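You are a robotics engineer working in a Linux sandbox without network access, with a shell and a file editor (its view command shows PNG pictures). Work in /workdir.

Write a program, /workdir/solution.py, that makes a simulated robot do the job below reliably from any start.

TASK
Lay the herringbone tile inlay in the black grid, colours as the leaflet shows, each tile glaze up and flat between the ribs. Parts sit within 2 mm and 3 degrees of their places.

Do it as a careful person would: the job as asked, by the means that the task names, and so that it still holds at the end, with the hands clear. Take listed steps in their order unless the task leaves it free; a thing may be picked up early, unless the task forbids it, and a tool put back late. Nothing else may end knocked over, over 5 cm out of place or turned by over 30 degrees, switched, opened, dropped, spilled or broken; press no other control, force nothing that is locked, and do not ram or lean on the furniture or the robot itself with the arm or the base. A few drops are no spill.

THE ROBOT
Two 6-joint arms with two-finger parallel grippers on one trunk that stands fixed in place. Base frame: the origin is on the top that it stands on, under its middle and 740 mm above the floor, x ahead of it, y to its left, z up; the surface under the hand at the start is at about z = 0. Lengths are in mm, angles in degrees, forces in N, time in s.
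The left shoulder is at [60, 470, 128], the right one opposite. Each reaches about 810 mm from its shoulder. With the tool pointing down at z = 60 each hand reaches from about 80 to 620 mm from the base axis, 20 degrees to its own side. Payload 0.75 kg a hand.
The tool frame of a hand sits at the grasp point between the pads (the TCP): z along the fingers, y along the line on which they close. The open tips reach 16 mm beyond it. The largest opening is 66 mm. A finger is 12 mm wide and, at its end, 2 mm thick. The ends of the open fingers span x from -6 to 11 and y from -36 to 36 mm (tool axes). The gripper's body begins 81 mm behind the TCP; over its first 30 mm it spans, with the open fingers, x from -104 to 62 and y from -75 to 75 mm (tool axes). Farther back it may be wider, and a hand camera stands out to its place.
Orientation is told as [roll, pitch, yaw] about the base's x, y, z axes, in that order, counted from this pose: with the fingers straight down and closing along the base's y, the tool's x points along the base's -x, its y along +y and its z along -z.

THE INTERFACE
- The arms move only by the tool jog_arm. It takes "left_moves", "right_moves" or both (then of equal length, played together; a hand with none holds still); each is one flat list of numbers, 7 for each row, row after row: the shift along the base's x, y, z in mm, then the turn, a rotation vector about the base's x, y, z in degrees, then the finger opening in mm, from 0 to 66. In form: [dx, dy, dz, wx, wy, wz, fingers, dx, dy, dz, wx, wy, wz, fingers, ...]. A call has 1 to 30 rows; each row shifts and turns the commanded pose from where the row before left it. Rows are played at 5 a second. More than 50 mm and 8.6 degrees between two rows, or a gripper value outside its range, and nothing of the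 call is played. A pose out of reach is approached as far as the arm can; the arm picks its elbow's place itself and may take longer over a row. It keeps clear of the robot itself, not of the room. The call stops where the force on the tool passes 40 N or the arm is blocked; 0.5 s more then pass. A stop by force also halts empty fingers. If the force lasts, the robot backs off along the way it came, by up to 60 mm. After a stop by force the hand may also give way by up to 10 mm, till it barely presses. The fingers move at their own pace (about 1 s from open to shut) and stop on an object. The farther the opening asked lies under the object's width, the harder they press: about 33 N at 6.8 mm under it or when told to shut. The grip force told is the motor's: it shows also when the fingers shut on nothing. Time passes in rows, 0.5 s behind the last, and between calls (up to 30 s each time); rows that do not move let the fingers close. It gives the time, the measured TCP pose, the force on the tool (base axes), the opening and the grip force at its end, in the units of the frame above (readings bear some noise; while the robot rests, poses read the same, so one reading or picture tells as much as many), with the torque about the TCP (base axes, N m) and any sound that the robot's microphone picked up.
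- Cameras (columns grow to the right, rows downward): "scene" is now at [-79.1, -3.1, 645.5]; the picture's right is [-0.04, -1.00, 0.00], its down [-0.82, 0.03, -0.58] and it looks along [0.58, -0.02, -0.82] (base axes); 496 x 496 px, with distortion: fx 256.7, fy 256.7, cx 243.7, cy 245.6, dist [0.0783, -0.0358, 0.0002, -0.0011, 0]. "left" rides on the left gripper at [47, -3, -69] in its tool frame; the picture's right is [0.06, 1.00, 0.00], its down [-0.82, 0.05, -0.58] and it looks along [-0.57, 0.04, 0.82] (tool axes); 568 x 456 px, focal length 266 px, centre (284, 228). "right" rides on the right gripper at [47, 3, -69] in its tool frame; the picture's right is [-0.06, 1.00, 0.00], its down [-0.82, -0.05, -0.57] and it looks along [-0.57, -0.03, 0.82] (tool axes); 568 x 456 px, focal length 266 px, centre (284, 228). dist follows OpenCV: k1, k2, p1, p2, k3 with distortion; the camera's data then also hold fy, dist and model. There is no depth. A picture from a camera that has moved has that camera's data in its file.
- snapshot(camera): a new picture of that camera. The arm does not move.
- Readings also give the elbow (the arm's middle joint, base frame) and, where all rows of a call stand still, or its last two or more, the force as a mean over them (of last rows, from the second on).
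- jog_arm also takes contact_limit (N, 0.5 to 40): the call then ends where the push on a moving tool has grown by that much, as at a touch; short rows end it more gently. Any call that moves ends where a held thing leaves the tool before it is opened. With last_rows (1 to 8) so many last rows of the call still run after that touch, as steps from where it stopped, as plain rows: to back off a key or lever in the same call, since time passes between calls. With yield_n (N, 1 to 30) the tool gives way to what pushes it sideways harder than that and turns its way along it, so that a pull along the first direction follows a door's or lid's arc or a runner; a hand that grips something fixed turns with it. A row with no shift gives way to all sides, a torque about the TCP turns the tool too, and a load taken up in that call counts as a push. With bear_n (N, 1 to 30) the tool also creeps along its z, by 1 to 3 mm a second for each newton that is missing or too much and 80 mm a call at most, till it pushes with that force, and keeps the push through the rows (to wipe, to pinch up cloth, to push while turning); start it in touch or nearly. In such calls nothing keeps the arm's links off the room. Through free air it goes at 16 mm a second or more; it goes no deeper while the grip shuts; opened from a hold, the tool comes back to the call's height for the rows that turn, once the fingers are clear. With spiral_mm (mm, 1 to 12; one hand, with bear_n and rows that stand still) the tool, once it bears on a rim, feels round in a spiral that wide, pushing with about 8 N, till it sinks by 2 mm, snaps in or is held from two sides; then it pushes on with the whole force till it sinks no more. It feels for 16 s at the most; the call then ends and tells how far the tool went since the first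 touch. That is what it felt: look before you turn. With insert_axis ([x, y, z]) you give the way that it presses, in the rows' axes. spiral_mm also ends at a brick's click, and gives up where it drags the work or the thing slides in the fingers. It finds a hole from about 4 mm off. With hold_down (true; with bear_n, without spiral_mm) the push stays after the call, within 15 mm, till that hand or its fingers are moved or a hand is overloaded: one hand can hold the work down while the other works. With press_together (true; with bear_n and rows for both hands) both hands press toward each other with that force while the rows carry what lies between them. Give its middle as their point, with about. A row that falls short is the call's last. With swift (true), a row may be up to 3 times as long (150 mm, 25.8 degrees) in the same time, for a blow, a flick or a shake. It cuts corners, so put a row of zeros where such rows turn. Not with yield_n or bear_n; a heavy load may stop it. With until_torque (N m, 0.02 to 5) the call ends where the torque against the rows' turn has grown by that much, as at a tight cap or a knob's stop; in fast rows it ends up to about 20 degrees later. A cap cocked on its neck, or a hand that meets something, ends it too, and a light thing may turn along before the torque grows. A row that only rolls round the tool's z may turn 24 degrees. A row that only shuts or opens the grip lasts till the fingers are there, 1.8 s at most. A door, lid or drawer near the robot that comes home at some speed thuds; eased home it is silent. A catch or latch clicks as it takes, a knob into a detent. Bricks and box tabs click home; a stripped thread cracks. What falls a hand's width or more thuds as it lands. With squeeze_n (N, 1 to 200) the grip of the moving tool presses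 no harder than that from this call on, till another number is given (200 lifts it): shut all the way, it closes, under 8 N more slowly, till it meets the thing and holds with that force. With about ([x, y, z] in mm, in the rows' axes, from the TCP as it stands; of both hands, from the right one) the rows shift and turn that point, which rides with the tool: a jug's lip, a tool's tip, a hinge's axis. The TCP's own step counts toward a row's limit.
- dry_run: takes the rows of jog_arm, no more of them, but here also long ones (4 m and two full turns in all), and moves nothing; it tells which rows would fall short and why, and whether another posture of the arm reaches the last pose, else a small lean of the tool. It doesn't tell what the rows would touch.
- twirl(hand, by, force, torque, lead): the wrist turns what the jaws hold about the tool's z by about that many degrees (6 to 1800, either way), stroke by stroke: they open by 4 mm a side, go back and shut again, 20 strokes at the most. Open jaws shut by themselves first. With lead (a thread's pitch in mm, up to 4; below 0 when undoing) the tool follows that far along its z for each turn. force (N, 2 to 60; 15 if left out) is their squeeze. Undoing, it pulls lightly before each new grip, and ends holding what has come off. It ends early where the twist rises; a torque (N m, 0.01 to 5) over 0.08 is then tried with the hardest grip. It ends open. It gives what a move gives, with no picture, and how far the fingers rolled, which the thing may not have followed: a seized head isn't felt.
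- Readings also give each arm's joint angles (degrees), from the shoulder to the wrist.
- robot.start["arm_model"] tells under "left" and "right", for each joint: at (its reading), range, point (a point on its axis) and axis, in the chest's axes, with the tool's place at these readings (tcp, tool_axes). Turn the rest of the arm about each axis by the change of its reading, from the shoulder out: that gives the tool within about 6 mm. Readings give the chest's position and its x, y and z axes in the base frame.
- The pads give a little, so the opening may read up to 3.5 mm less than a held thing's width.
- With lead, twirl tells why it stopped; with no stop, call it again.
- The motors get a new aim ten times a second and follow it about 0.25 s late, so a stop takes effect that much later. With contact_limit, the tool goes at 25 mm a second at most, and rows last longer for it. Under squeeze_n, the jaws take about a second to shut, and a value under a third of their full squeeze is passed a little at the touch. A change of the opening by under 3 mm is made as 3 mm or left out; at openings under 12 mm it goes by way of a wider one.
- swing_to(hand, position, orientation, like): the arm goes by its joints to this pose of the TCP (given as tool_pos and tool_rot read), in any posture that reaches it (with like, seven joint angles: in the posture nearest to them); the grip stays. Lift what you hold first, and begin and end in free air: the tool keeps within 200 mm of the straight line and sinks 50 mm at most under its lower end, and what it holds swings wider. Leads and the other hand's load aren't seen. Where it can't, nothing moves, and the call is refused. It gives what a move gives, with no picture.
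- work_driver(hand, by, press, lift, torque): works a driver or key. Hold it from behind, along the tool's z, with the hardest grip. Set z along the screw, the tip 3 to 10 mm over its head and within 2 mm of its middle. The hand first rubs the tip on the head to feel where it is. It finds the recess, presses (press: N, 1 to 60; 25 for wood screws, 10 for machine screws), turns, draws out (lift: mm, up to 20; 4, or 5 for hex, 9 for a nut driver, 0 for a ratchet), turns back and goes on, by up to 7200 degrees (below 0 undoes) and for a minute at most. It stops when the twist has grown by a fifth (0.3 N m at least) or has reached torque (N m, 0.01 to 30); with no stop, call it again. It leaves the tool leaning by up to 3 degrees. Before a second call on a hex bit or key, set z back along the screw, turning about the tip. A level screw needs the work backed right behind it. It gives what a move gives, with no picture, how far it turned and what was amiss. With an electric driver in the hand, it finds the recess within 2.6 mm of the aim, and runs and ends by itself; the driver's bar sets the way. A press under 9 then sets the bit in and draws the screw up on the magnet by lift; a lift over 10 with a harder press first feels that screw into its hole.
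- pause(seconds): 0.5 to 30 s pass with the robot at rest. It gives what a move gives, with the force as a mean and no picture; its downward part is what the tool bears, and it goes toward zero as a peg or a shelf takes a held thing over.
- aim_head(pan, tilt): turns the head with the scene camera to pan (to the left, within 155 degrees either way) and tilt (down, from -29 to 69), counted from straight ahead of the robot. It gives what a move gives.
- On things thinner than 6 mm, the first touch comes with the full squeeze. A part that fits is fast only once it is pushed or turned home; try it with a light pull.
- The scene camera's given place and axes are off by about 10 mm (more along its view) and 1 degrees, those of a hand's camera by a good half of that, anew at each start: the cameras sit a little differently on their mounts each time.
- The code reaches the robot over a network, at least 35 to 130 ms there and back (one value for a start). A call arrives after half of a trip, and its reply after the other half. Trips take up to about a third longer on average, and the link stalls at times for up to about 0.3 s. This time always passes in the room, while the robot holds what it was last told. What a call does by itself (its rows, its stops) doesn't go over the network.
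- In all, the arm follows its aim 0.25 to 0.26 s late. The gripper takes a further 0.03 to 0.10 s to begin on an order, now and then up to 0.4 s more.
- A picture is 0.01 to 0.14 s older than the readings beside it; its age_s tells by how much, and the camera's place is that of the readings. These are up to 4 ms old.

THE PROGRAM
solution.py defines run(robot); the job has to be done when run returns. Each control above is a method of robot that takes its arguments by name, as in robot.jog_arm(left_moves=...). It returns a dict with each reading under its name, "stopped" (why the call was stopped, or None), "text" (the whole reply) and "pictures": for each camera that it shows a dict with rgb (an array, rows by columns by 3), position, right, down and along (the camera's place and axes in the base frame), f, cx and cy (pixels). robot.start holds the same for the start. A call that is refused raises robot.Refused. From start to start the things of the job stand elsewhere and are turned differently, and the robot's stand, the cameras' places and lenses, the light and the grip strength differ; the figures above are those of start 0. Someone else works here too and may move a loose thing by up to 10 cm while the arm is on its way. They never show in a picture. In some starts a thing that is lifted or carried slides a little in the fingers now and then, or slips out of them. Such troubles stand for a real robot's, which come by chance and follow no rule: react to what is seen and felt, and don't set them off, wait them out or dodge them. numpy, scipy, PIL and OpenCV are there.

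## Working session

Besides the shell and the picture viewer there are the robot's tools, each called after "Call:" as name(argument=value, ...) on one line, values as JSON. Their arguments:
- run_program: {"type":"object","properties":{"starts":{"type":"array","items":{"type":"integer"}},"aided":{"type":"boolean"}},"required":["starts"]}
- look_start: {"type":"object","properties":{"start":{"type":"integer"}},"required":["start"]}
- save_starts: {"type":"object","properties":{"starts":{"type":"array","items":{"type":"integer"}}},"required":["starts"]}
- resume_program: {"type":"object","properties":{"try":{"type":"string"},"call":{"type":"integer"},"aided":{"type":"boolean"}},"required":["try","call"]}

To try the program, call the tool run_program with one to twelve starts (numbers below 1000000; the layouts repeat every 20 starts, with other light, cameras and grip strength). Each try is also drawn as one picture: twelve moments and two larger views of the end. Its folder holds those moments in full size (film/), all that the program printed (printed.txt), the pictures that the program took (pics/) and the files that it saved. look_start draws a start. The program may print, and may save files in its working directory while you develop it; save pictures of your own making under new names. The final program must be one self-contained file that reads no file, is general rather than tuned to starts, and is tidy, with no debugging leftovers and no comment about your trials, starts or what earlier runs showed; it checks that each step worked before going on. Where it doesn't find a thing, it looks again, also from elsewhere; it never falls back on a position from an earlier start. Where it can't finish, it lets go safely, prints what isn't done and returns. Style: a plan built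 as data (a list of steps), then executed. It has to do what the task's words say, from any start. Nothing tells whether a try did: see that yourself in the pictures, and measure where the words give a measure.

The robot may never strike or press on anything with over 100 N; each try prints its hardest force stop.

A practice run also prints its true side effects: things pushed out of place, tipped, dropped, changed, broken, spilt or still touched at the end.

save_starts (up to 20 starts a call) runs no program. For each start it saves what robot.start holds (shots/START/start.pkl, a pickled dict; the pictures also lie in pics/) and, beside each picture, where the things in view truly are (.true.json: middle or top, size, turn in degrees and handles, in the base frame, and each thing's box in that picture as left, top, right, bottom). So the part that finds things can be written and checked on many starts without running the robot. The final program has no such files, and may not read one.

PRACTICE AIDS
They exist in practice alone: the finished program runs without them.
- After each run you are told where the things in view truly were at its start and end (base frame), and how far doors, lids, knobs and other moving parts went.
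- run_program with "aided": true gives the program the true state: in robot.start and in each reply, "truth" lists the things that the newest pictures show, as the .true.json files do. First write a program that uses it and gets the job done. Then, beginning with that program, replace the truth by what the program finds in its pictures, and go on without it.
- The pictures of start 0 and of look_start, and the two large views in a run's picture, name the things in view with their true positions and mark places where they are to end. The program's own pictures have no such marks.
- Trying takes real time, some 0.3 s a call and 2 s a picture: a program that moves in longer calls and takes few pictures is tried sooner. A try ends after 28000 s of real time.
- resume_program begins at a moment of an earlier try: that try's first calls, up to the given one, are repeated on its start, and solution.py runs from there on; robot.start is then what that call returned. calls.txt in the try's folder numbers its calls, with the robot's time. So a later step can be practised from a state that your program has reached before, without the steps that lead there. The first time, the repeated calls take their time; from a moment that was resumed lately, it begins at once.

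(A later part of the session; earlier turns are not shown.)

Call:
run_program(starts=[102,105,106,107,108,110,113,114,115,117], aided=false)

```text
start 102: the program ran to its end; ended at 469 s after 285 calls; force stops 0; side effects: none; picture: runs/018_start102/film.png
truly, at the start (base frame, mm): square inlay tile middle [428.0, 260.0, 18.0], turned 79.0 degrees; long inlay tile middle [416.0, 160.0, 18.0], turned -90.0 degrees; square inlay tile middle [335.0, -432.0, 18.0], turned -90.0 degrees; long inlay tile middle [497.0, -320.0, 18.0], turned -90.0 degrees; long inlay tile middle [267.0, -332.0, 18.0], turned 89.0 degrees; long inlay tile middle [335.0, 160.0, 18.0], turned -90.0 degrees; long inlay tile middle [335.0, -320.0, 18.0], turned -90.0 degrees; long inlay tile middle [254.0, 160.0, 18.0], turned -90.0 degrees; long inlay tile middle [497.0, 160.0, 18.0], turned -90.0 degrees; long inlay tile middle [416.0, -320.0, 18.0], turned -90.0 degrees; square inlay tile middle [335.0, 272.0, 18.0], turned -90.0 degrees; square inlay tile middle [446.0, -454.0, 18.0], turned 51.0 degrees; setting grid middle [385.0, -80.0, 17.0], turned -90.0 degrees; tile work board middle [375.0, -80.0, 10.0], turned -90.0 degrees; inlay leaflet middle [657.0, -100.0, 133.0], turned -90.0 degrees
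truly, at the end (base frame, mm): square inlay tile middle [463.0, 23.0, 23.0], turned 90.0 degrees; long inlay tile middle [437.0, -29.0, 23.0], turned -180.0 degrees; square inlay tile middle [463.0, -80.0, 23.0], turned -90.0 degrees; long inlay tile middle [463.0, -158.0, 23.0], turned -90.0 degrees; long inlay tile middle [411.0, -106.0, 23.0], turned 90.0 degrees; long inlay tile middle [385.0, 23.0, 23.0], turned 180.0 degrees; long inlay tile middle [385.0, -184.0, 23.0], turned 180.0 degrees; long inlay tile middle [359.0, -54.0, 23.0], turned 90.0 degrees; long inlay tile middle [307.0, -2.0, 23.0], turned -90.0 degrees; long inlay tile middle [333.0, -132.0, 23.0], turned 0.0 degrees; square inlay tile middle [307.0, -80.0, 23.0], turned 0.0 degrees; square inlay tile middle [307.0, -184.0, 23.0], turned 90.0 degrees; drop cloth middle [478.0, -640.0, 25.0], its own corners [[558.0, -737.0, 7.0], [511.0, -643.0, 1.0], [560.0, -562.0, 40.0], [396.0, -636.0, 3.0]], 16% lying open
All tiles lie flat in their pockets.

start 105: the program ran to its end; ended at 496 s after 291 calls; force stops 0; side effects: none; picture: runs/018_start105/film.png
truly, at the start (base frame, mm): square inlay tile middle [435.0, 222.0, 18.0], turned -90.0 degrees; long inlay tile middle [416.0, 110.0, 18.0], turned -90.0 degrees; square inlay tile middle [345.0, -502.0, 18.0], turned 119.0 degrees; long inlay tile middle [497.0, -370.0, 18.0], turned -90.0 degrees; long inlay tile middle [254.0, -370.0, 18.0], turned -90.0 degrees; long inlay tile middle [335.0, 110.0, 18.0], turned -90.0 degrees; long inlay tile middle [335.0, -370.0, 18.0], turned -90.0 degrees; long inlay tile middle [254.0, 110.0, 18.0], turned -90.0 degrees; long inlay tile middle [497.0, 110.0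, 18.0], turned -90.0 degrees; long inlay tile middle [416.0, -370.0, 18.0], turned -90.0 degrees; square inlay tile middle [335.0, 222.0, 18.0], turned -90.0 degrees; square inlay tile middle [435.0, -482.0, 18.0], turned -90.0 degrees; setting grid middle [385.0, -130.0, 17.0], turned -90.0 degrees; tile work board middle [375.0, -130.0, 10.0], turned -90.0 degrees; drop cloth middle [478.0, -690.0, 25.0], its own corners [[558.0, -787.0, 7.0], [511.0, -693.0, 1.0], [560.0, -612.0, 40.0], [396.0, -686.0, 3.0]], 16% lying open
truly, at the end (base frame, mm): square inlay tile middle [464.0, -26.0, 23.0], turned -90.0 degrees; long inlay tile middle [333.0, -182.0, 23.0], turned 0.0 degrees; square inlay tile middle [463.0, -131.0, 23.0], turned -180.0 degrees; long inlay tile middle [463.0, -208.0, 23.0], turned -90.0 degrees; long inlay tile middle [411.0, -156.0, 23.0], turned -90.0 degrees; long inlay tile middle [385.0, -26.0, 23.0], turned 180.0 degrees; long inlay tile middle [385.0, -234.0, 23.0], turned 0.0 degrees; long inlay tile middle [359.0, -104.0, 23.0], turned -90.0 degrees; long inlay tile middle [307.0, -52.0, 23.0], turned -90.0 degrees; long inlay tile middle [437.0, -78.0, 23.0], turned 0.0 degrees; square inlay tile middle [307.0, -130.0, 23.0], turned 0.0 degrees; square inlay tile middle [307.0, -234.0, 23.0], turned -90.0 degrees; drop cloth middle [478.0, -690.0, 25.0], its own corners [[558.0, -787.0, 7.0], [511.0, -693.0, 1.0], [560.0, -612.0, 40.0], [396.0, -686.0, 3.0]], 16% lying open; setting grid middle [385.0, -130.0, 17.0], turned -90.0 degrees; tile work board middle [375.0, -130.0, 10.0], turned -90.0 degrees
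Trouble in pick: stopped in row 8 (left hand): the held thing left the tool; the commanded pose is now the measured one
All tiles lie flat in their pockets.

start 106: the program ran to its end; ended at 441 s after 280 calls; force stops 0; side effects: none; picture: runs/018_start106/film.png
truly, at the start (base frame, mm): square inlay tile middle [440.0, 334.0, 18.0], turned 171.0 degrees; long inlay tile middle [416.0, 210.0, 18.0], turned -90.0 degrees; square inlay tile middle [335.0, -382.0, 18.0], turned -90.0 degrees; long inlay tile middle [497.0, -270.0, 18.0], turned -90.0 degrees; long inlay tile middle [254.0, -270.0, 18.0], turned -90.0 degrees; long inlay tile middle [335.0, 210.0, 18.0], turned -90.0 degrees; long inlay tile middle [335.0, -270.0, 18.0], turned -90.0 degrees; long inlay tile middle [254.0, 210.0, 18.0], turned -90.0 degrees; long inlay tile middle [508.0, 230.0, 18.0], turned 75.0 degrees; long inlay tile middle [416.0, -270.0, 18.0], turned -90.0 degrees; square inlay tile middle [335.0, 322.0, 18.0], turned -90.0 degrees; square inlay tile middle [455.0, -380.0, 18.0], turned 79.0 degrees; setting grid middle [385.0, -30.0, 17.0], turned -90.0 degrees; tile work board middle [375.0, -30.0, 10.0], turned -90.0 degrees; inlay leaflet middle [655.0, -30.0, 133.0], turned -90.0 degrees
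truly, at the end (base frame, mm): square inlay tile middle [463.0, 74.0, 23.0], turned 180.0 degrees; long inlay tile middle [308.0, 49.0, 23.0], turned -90.0 degrees; square inlay tile middle [463.0, -29.0, 23.0], turned -90.0 degrees; long inlay tile middle [463.0, -107.0, 23.0], turned -90.0 degrees; long inlay tile middle [411.0, -56.0, 23.0], turned -90.0 degrees; long inlay tile middle [385.0, 74.0, 23.0], turned -180.0 degrees; long inlay tile middle [385.0, -134.0, 23.0], turned 0.0 degrees; long inlay tile middle [359.0, -4.0, 23.0], turned -90.0 degrees; long inlay tile middle [437.0, 22.0, 23.0], turned 0.0 degrees; long inlay tile middle [333.0, -81.0, 23.0], turned 0.0 degrees; square inlay tile middle [307.0, -30.0, 23.0], turned 180.0 degrees; square inlay tile middle [308.0, -134.0, 23.0], turned 90.0 degrees; drop cloth middle [479.0, -589.0, 25.0], its own corners [[558.0, -686.0, 7.0], [511.0, -592.0, 1.0], [560.0, -512.0, 40.0], [396.0, -586.0, 3.0]], 16% lying open
All tiles lie flat in their pockets.

start 107: the program ran to its end; ended at 463 s after 284 calls; force stops 0; side effects: none; picture: runs/018_start107/film.png
truly, at the start (base frame, mm): square inlay tile middle [435.0, 322.0, 18.0], turned -90.0 degrees; long inlay tile middle [416.0, 210.0, 18.0], turned -90.0 degrees; square inlay tile middle [350.0, -393.0, 18.0], turned 158.0 degrees; long inlay tile middle [500.0, -283.0, 18.0], turned -104.0 degrees; long inlay tile middle [254.0, -270.0, 18.0], turned -90.0 degrees; long inlay tile middle [335.0, 210.0, 18.0], turned -90.0 degrees; long inlay tile middle [335.0, -270.0, 18.0], turned -90.0 degrees; long inlay tile middle [254.0, 210.0, 18.0], turned -90.0 degrees; long inlay tile middle [497.0, 210.0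, 18.0], turned -90.0 degrees; long inlay tile middle [416.0, -270.0, 18.0], turned -90.0 degrees; square inlay tile middle [335.0, 322.0, 18.0], turned -90.0 degrees; square inlay tile middle [435.0, -382.0, 18.0], turned -90.0 degrees; setting grid middle [385.0, -30.0, 17.0], turned -90.0 degrees; tile work board middle [375.0, -30.0, 10.0], turned -90.0 degrees; inlay leaflet middle [659.0, -5.0, 133.0], turned -90.0 degrees; drop cloth middle [479.0, -589.0, 25.0], its own corners [[558.0, -686.0, 7.0], [511.0, -592.0, 1.0], [560.0, -512.0, 40.0], [396.0, -586.0, 3.0]], 16% lying open
truly, at the end (base frame, mm): square inlay tile middle [463.0, 75.0, 23.0], turned -90.0 degrees; long inlay tile middle [436.0, 22.0, 23.0], turned 180.0 degrees; square inlay tile middle [463.0, -30.0, 23.0], turned 90.0 degrees; long inlay tile middle [463.0, -108.0, 23.0], turned -90.0 degrees; long inlay tile middle [411.0, -56.0, 23.0], turned -90.0 degrees; long inlay tile middle [385.0, 75.0, 23.0], turned -180.0 degrees; long inlay tile middle [385.0, -134.0, 23.0], turned 0.0 degrees; long inlay tile middle [359.0, -3.0, 23.0], turned -90.0 degrees; long inlay tile middle [306.0, 48.0, 23.0], turned -90.0 degrees; long inlay tile middle [333.0, -82.0, 23.0], turned 0.0 degrees; square inlay tile middle [307.0, -30.0, 23.0], turned -180.0 degrees; square inlay tile middle [307.0, -134.0, 23.0], turned -90.0 degrees; drop cloth middle [479.0, -589.0, 25.0], its own corners [[558.0, -686.0, 7.0], [511.0, -592.0, 1.0], [560.0, -512.0, 40.0], [396.0, -586.0, 3.0]], 16% lying open
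Trouble in sight: the square yellow tile is not where it was
All tiles lie flat in their pockets.

start 108: the program ran to its end; ended at 444 s after 276 calls; force stops 0; side effects: none; picture: runs/018_start108/film.png
truly, at the start (base frame, mm): square inlay tile middle [385.0, 372.0, 18.0], turned -90.0 degrees; long inlay tile middle [366.0, 260.0, 18.0], turned -90.0 degrees; square inlay tile middle [276.0, -346.0, 18.0], turned 162.0 degrees; long inlay tile middle [447.0, -220.0, 18.0], turned -90.0 degrees; long inlay tile middle [193.0, -233.0, 18.0], turned 118.0 degrees; long inlay tile middle [285.0, 260.0, 18.0], turned -90.0 degrees; long inlay tile middle [285.0, -220.0, 18.0], turned -90.0 degrees; long inlay tile middle [204.0, 260.0, 18.0], turned -90.0 degrees; long inlay tile middle [446.0, 246.0, 18.0], turned -115.0 degrees; long inlay tile middle [366.0, -220.0, 18.0], turned -90.0 degrees; square inlay tile middle [285.0, 372.0, 18.0], turned -90.0 degrees; square inlay tile middle [385.0, -332.0, 18.0], turned -90.0 degrees; setting grid middle [335.0, 20.0, 17.0], turned -90.0 degrees; tile work board middle [325.0, 20.0, 10.0], turned -90.0 degrees; inlay leaflet middle [605.0, 20.0, 133.0], turned -90.0 degrees
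truly, at the end (base frame, mm): square inlay tile middle [413.0, 123.0, 23.0], turned -90.0 degrees; long inlay tile middle [257.0, 98.0, 23.0], turned -90.0 degrees; square inlay tile middle [257.0, 19.0, 23.0], turned 180.0 degrees; long inlay tile middle [413.0, -58.0, 23.0], turned -90.0 degrees; long inlay tile middle [361.0, -7.0, 23.0], turned 90.0 degrees; long inlay tile middle [335.0, 123.0, 23.0], turned 0.0 degrees; long inlay tile middle [335.0, -84.0, 23.0], turned 0.0 degrees; long inlay tile middle [309.0, 45.0, 23.0], turned -90.0 degrees; long inlay tile middle [387.0, 71.0, 23.0], turned -180.0 degrees; long inlay tile middle [283.0, -33.0, 23.0], turned 0.0 degrees; square inlay tile middle [413.0, 19.0, 23.0], turned -90.0 degrees; square inlay tile middle [257.0, -85.0, 23.0], turned 0.0 degrees; drop cloth middle [429.0, -539.0, 25.0], its own corners [[508.0, -636.0, 7.0], [461.0, -542.0, 1.0], [510.0, -462.0, 40.0], [346.0, -536.0, 3.0]], 16% lying open
All tiles lie flat in their pockets.

start 110: the program ran to its end; ended at 448 s after 296 calls; force stops 0; side effects: none; picture: runs/018_start110/film.png
truly, at the start (base frame, mm): square inlay tile middle [435.0, 322.0, 18.0], turned -90.0 degrees; long inlay tile middle [416.0, 210.0, 18.0], turned -90.0 degrees; square inlay tile middle [335.0, -382.0, 18.0], turned -90.0 degrees; long inlay tile middle [497.0, -270.0, 18.0], turned -90.0 degrees; long inlay tile middle [236.0, -255.0, 18.0], turned 135.0 degrees; long inlay tile middle [335.0, 210.0, 18.0], turned -90.0 degrees; long inlay tile middle [335.0, -270.0, 18.0], turned -90.0 degrees; long inlay tile middle [254.0, 210.0, 18.0], turned -90.0 degrees; long inlay tile middle [497.0, 210.0, 18.0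], turned -90.0 degrees; long inlay tile middle [416.0, -270.0, 18.0], turned -90.0 degrees; square inlay tile middle [335.0, 322.0, 18.0], turned -90.0 degrees; square inlay tile middle [435.0, -382.0, 18.0], turned -90.0 degrees; setting grid middle [385.0, -30.0, 17.0], turned -90.0 degrees; tile work board middle [375.0, -30.0, 10.0], turned -90.0 degrees; drop cloth middle [478.0, -590.0, 25.0], its own corners [[558.0, -687.0, 7.0], [511.0, -593.0, 1.0], [560.0, -512.0, 40.0], [396.0, -586.0, 3.0]], 16% lying open; inlay leaflet middle [655.0, -30.0, 133.0], turned -90.0 degrees
truly, at the end (base frame, mm): square inlay tile middle [463.0, 74.0, 23.0], turned -90.0 degrees; long inlay tile middle [437.0, 22.0, 23.0], turned -180.0 degrees; square inlay tile middle [463.0, -30.0, 23.0], turned -90.0 degrees; long inlay tile middle [463.0, -108.0, 23.0], turned -90.0 degrees; long inlay tile middle [411.0, -56.0, 23.0], turned 90.0 degrees; long inlay tile middle [385.0, 74.0, 23.0], turned 180.0 degrees; long inlay tile middle [385.0, -134.0, 23.0], turned 0.0 degrees; long inlay tile middle [359.0, -4.0, 23.0], turned -90.0 degrees; long inlay tile middle [307.0, 48.0, 23.0], turned -90.0 degrees; long inlay tile middle [334.0, -82.0, 23.0], turned 0.0 degrees; square inlay tile middle [307.0, -30.0, 23.0], turned -90.0 degrees; square inlay tile middle [307.0, -134.0, 23.0], turned -90.0 degrees; drop cloth middle [478.0, -590.0, 25.0], its own corners [[558.0, -687.0, 7.0], [511.0, -593.0, 1.0], [560.0, -512.0, 40.0], [396.0, -586.0, 3.0]], 16% lying open
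All tiles lie flat in their pockets.

start 113: the program ran to its end; ended at 470 s after 290 calls; force stops 0; side effects: none; picture: runs/018_start113/film.png
truly, at the start (base frame, mm): square inlay tile middle [435.0, 272.0, 18.0], turned -90.0 degrees; long inlay tile middle [416.0, 160.0, 18.0], turned -90.0 degrees; square inlay tile middle [334.0, -414.0, 18.0], turned 72.0 degrees; long inlay tile middle [497.0, -320.0, 18.0], turned -90.0 degrees; long inlay tile middle [239.0, -316.0, 18.0], turned 89.0 degrees; long inlay tile middle [335.0, 160.0, 18.0], turned -90.0 degrees; long inlay tile middle [335.0, -320.0, 18.0], turned -90.0 degrees; long inlay tile middle [254.0, 160.0, 18.0], turned -90.0 degrees; long inlay tile middle [497.0, 160.0, 18.0], turned -90.0 degrees; long inlay tile middle [416.0, -320.0, 18.0], turned -90.0 degrees; square inlay tile middle [320.0, 263.0, 18.0], turned -47.0 degrees; square inlay tile middle [435.0, -432.0, 18.0], turned -90.0 degrees; setting grid middle [385.0, -80.0, 17.0], turned -90.0 degrees; tile work board middle [375.0, -80.0, 10.0], turned -90.0 degrees; inlay leaflet middle [661.0, -87.0, 133.0], turned -90.0 degrees
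truly, at the end (base frame, mm): square inlay tile middle [463.0, 24.0, 23.0], turned -90.0 degrees; long inlay tile middle [437.0, -28.0, 23.0], turned 180.0 degrees; square inlay tile middle [463.0, -80.0, 23.0], turned 90.0 degrees; long inlay tile middle [463.0, -157.0, 23.0], turned -90.0 degrees; long inlay tile middle [411.0, -105.0, 23.0], turned 90.0 degrees; long inlay tile middle [385.0, 24.0, 23.0], turned -180.0 degrees; long inlay tile middle [385.0, -184.0, 23.0], turned 180.0 degrees; long inlay tile middle [359.0, -54.0, 23.0], turned -90.0 degrees; long inlay tile middle [307.0, -2.0, 23.0], turned -90.0 degrees; long inlay tile middle [333.0, -132.0, 23.0], turned 0.0 degrees; square inlay tile middle [307.0, -80.0, 23.0], turned 0.0 degrees; square inlay tile middle [307.0, -184.0, 23.0], turned -90.0 degrees; drop cloth middle [479.0, -639.0, 25.0], its own corners [[558.0, -736.0, 7.0], [511.0, -642.0, 1.0], [560.0, -562.0, 40.0], [396.0, -636.0, 3.0]], 16% lying open
Trouble in carry: stopped in row 17 (right hand): the held thing left the tool; the commanded pose is now the measured one
All tiles lie flat in their pockets.

start 114: the program ran to its end; ended at 524 s after 315 calls; force stops 0; side effects: none; picture: runs/018_start114/film.png
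truly, at the start (base frame, mm): square inlay tile middle [440.0, 341.0, 18.0], turned -22.0 degrees; long inlay tile middle [416.0, 210.0, 18.0], turned -90.0 degrees; square inlay tile middle [335.0, -382.0, 18.0], turned -90.0 degrees; long inlay tile middle [497.0, -270.0, 18.0], turned -90.0 degrees; long inlay tile middle [254.0, -270.0, 18.0], turned -90.0 degrees; long inlay tile middle [335.0, 210.0, 18.0], turned -90.0 degrees; long inlay tile middle [333.0, -250.0, 18.0], turned 95.0 degrees; long inlay tile middle [254.0, 210.0, 18.0], turned -90.0 degrees; long inlay tile middle [497.0, 210.0, 18.0], turned -90.0 degrees; long inlay tile middle [426.0, -290.0, 18.0], turned -80.0 degrees; square inlay tile middle [335.0, 322.0, 18.0], turned -90.0 degrees; square inlay tile middle [443.0, -398.0, 18.0], turned -91.0 degrees; setting grid middle [385.0, -30.0, 17.0], turned -90.0 degrees; tile work board middle [375.0, -30.0, 10.0], turned -90.0 degrees; inlay leaflet middle [655.0, -30.0, 133.0], turned -90.0 degrees; drop cloth middle [479.0, -589.0, 25.0], its own corners [[558.0, -686.0, 7.0], [511.0, -592.0, 1.0], [560.0, -512.0, 40.0], [396.0, -586.0, 3.0]], 16% lying open
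truly, at the end (base frame, mm): square inlay tile middle [464.0, 74.0, 23.0], turned -90.0 degrees; long inlay tile middle [437.0, 22.0, 23.0], turned 180.0 degrees; square inlay tile middle [463.0, -29.0, 23.0], turned -90.0 degrees; long inlay tile middle [463.0, -108.0, 23.0], turned -90.0 degrees; long inlay tile middle [411.0, -56.0, 23.0], turned -90.0 degrees; long inlay tile middle [385.0, 74.0, 23.0], turned 180.0 degrees; long inlay tile middle [385.0, -134.0, 23.0], turned 0.0 degrees; long inlay tile middle [359.0, -4.0, 23.0], turned -90.0 degrees; long inlay tile middle [307.0, 48.0, 23.0], turned -90.0 degrees; long inlay tile middle [333.0, -82.0, 23.0], turned 0.0 degrees; square inlay tile middle [307.0, -30.0, 23.0], turned -180.0 degrees; square inlay tile middle [307.0, -134.0, 23.0], turned -90.0 degrees; drop cloth middle [479.0, -589.0, 25.0], its own corners [[558.0, -686.0, 7.0], [511.0, -592.0, 1.0], [560.0, -512.0, 40.0], [396.0, -586.0, 3.0]], 16% lying open
Trouble in carry: stopped in row 19 (left hand): the held thing left the tool; the commanded pose is now the measured one
All tiles lie flat in their pockets.

start 115: the program ran to its end; ended at 454 s after 288 calls; force stops 0; side effects: none; picture: runs/018_start115/film.png
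truly, at the start (base frame, mm): square inlay tile middle [435.0, 322.0, 18.0], turned -90.0 degrees; long inlay tile middle [416.0, 210.0, 18.0], turned -90.0 degrees; square inlay tile middle [335.0, -382.0, 18.0], turned -90.0 degrees; long inlay tile middle [497.0, -270.0, 18.0], turned -90.0 degrees; long inlay tile middle [243.0, -253.0, 18.0], turned 113.0 degrees; long inlay tile middle [335.0, 210.0, 18.0], turned -90.0 degrees; long inlay tile middle [335.0, -270.0, 18.0], turned -90.0 degrees; long inlay tile middle [254.0, 210.0, 18.0], turned -90.0 degrees; long inlay tile middle [497.0, 210.0, 18.0], turned -90.0 degrees; long inlay tile middle [416.0, -270.0, 18.0], turned -90.0 degrees; square inlay tile middle [324.0, 304.0, 18.0], turned -179.0 degrees; square inlay tile middle [433.0, -360.0, 18.0], turned -99.0 degrees; setting grid middle [385.0, -30.0, 17.0], turned -90.0 degrees; tile work board middle [375.0, -30.0, 10.0], turned -90.0 degrees; inlay leaflet middle [661.0, -39.0, 133.0], turned -89.0 degrees
truly, at the end (base frame, mm): square inlay tile middle [463.0, 74.0, 23.0], turned -89.0 degrees; long inlay tile middle [437.0, 22.0, 23.0], turned -180.0 degrees; square inlay tile middle [463.0, -30.0, 23.0], turned -90.0 degrees; long inlay tile middle [463.0, -107.0, 23.0], turned -90.0 degrees; long inlay tile middle [411.0, -55.0, 23.0], turned 90.0 degrees; long inlay tile middle [385.0, 75.0, 23.0], turned 180.0 degrees; long inlay tile middle [385.0, -134.0, 23.0], turned 0.0 degrees; long inlay tile middle [359.0, -4.0, 23.0], turned -90.0 degrees; long inlay tile middle [307.0, 48.0, 23.0], turned -90.0 degrees; long inlay tile middle [333.0, -82.0, 23.0], turned 0.0 degrees; square inlay tile middle [307.0, -30.0, 23.0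], turned -180.0 degrees; square inlay tile middle [307.0, -134.0, 23.0], turned -90.0 degrees; drop cloth middle [479.0, -589.0, 25.0], its own corners [[558.0, -686.0, 7.0], [511.0, -592.0, 1.0], [560.0, -512.0, 40.0], [396.0, -586.0, 3.0]], 16% lying open
All tiles lie flat in their pockets.

start 117: the program ran to its end; ended at 447 s after 268 calls; force stops 0; side effects: none; picture: runs/018_start117/film.png
truly, at the start (base frame, mm): square inlay tile middle [385.0, 372.0, 18.0], turned -90.0 degrees; long inlay tile middle [366.0, 260.0, 18.0], turned -90.0 degrees; square inlay tile middle [285.0, -332.0, 18.0], turned -90.0 degrees; long inlay tile middle [450.0, -239.0, 18.0], turned 87.0 degrees; long inlay tile middle [204.0, -220.0, 18.0], turned -90.0 degrees; long inlay tile middle [285.0, 260.0, 18.0], turned -90.0 degrees; long inlay tile middle [285.0, -220.0, 18.0], turned -90.0 degrees; long inlay tile middle [204.0, 260.0, 18.0], turned -90.0 degrees; long inlay tile middle [461.0, 298.0, 18.0], turned 94.0 degrees; long inlay tile middle [366.0, -220.0, 18.0], turned -90.0 degrees; square inlay tile middle [285.0, 372.0, 18.0], turned -90.0 degrees; square inlay tile middle [394.0, -348.0, 18.0], turned 125.0 degrees; setting grid middle [335.0, 20.0, 17.0], turned -90.0 degrees; tile work board middle [325.0, 20.0, 10.0], turned -90.0 degrees; inlay leaflet middle [605.0, 20.0, 133.0], turned -90.0 degrees
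truly, at the end (base frame, mm): square inlay tile middle [413.0, 124.0, 23.0], turned -90.0 degrees; long inlay tile middle [257.0, 98.0, 23.0], turned -90.0 degrees; square inlay tile middle [257.0, 20.0, 23.0], turned 0.0 degrees; long inlay tile middle [413.0, -58.0, 23.0], turned 90.0 degrees; long inlay tile middle [361.0, -6.0, 23.0], turned -90.0 degrees; long inlay tile middle [335.0, 124.0, 23.0], turned 0.0 degrees; long inlay tile middle [335.0, -84.0, 23.0], turned 0.0 degrees; long inlay tile middle [309.0, 46.0, 23.0], turned -90.0 degrees; long inlay tile middle [387.0, 72.0, 23.0], turned 0.0 degrees; long inlay tile middle [283.0, -32.0, 23.0], turned 0.0 degrees; square inlay tile middle [413.0, 20.0, 23.0], turned -90.0 degrees; square inlay tile middle [257.0, -84.0, 23.0], turned 180.0 degrees; drop cloth middle [428.0, -540.0, 25.0], its own corners [[508.0, -637.0, 7.0], [461.0, -543.0, 1.0], [510.0, -462.0, 40.0], [346.0, -536.0, 3.0]], 16% lying open
All tiles lie flat in their pockets.
```

```bash
cd /workdir && cat > dev/check_end.py <<'EOF'
import numpy as np,cv2,glob
D={102:((385,-80),"463 23 90;437 -29 -180;463 -80 -90;463 -158 -90;411 -106 90;385 23 180;385 -184 180;359 -54 90;307 -2 -90;333 -132 0;307 -80 0;307 -184 90"),
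105:((385,-130),"464 -26 -90;333 -182 0;463 -131 -180;463 -208 -90;411 -156 -90;385 -26 180;385 -234 0;359 -104 -90;307 -52 -90;437 -78 0;307 -130 0;307 -234 -90"),
106:((385,-30),"463 74 180;308 49 -90;463 -29 -90;463 -107 -90;411 -56 -90;385 74 -180;385 -134 0;359 -4 -90;437 22 0;333 -81 0;307 -30 180;308 -134 90"),
107:((385,-30),"463 75 -90;436 22 180;463 -30 90;463 -108 -90;411 -56 -90;385 75 -180;385 -134 0;359 -3 -90;306 48 -90;333 -82 0;307 -30 -180;307 -134 -90"),
108:((335,20),"413 123 -90;257 98 -90;257 19 180;413 -58 -90;361 -7 90;335 123 0;335 -84 0;309 45 -90;387 71 -180;283 -33 0;413 19 -90;257 -85 0"),
110:((385,-30),"463 74 -90;437 22 -180;463 -30 -90;463 -108 -90;411 -56 90;385 74 180;385 -134 0;359 -4 -90;307 48 -90;334 -82 0;307 -30 -90;307 -134 -90"),
113:((385,-80),"463 24 -90;437 -28 180;463 -80 90;463 -157 -90;411 -105 90;385 24 -180;385 -184 180;359 -54 -90;307 -2 -90;333 -132 0;307 -80 0;307 -184 -90"),
114:((385,-30),"464 74 -90;437 22 180;463 -29 -90;463 -108 -90;411 -56 -90;385 74 180;385 -134 0;359 -4 -90;307 48 -90;333 -82 0;307 -30 -180;307 -134 -90"),
115:((385,-30),"463 74 -89;437 22 -180;463 -30 -90;463 -107 -90;411 -55 90;385 75 180;385 -134 0;359 -4 -90;307 48 -90;333 -82 0;307 -30 -180;307 -134 -90"),
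117:((335,20),"413 124 -90;257 98 -90;257 20 0;413 -58 90;361 -6 -90;335 124 0;335 -84 0;309 46 -90;387 72 0;283 -32 0;413 20 -90;257 -84 180")}
COL='blue white yellow white green green red red white white yellow blue'.split()
P=[('blue',78,104,None),('white',52,52,0),('yellow',78,0,None),('green',0,104,0),('green',26,-26,90),('white',78,-78,90),('red',-26,26,90),('white',-52,-52,0),('red',0,-104,0),('white',-78,78,90),('yellow',-78,0,None),('blue',-78,-104,None)]
ims=[]
for s,(g,t) in D.items():
    used=set(); e=a=0; ok=True
    for c,r in zip(COL,t.split(';')):
        x,y,w=map(float,r.split()); d=[np.hypot(x-g[0]-p[1],y-g[1]-p[2]) for p in P]; i=int(np.argmin(d)); used.add(i); ok&=P[i][0]==c
        e=max(e,d[i]); a=max(a,abs((w+45)%90-45) if P[i][3] is None else abs((w-P[i][3]+90)%180-90))
    print(s,'pockets',len(used),'colours',ok,'max mm %.1f deg %.0f'%(e,a))
    im=cv2.imread(sorted(glob.glob(f'runs/018_start{s}/pics/*scene*.png'))[-1]); x=int(236-g[1]*.34)
    ims.append(cv2.resize(im[125:355,x-95:x+95],None,fx=1.6,fy=1.6,interpolation=cv2.INTER_CUBIC))
cv2.imwrite('dev/a.png',np.vstack([np.hstack(ims[:5]),np.hstack(ims[5:])]))
EOF
python3 dev/check_end.py; ls runs/018_start114/film | tail -4
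```

```text
102 pockets 12 colours True max mm 1.0 deg 0
105 pockets 12 colours True max mm 1.0 deg 0
106 pockets 12 colours True max mm 1.4 deg 0
107 pockets 12 colours True max mm 1.0 deg 0
108 pockets 12 colours True max mm 1.0 deg 0
110 pockets 12 colours True max mm 1.0 deg 0
113 pockets 12 colours True max mm 1.0 deg 0
114 pockets 12 colours True max mm 1.0 deg 0
115 pockets 12 colours True max mm 1.0 deg 1
117 pockets 12 colours True max mm 0.0 deg 0
08_279s.png
09_369s.png
10_460s.png
11_524s.png
```

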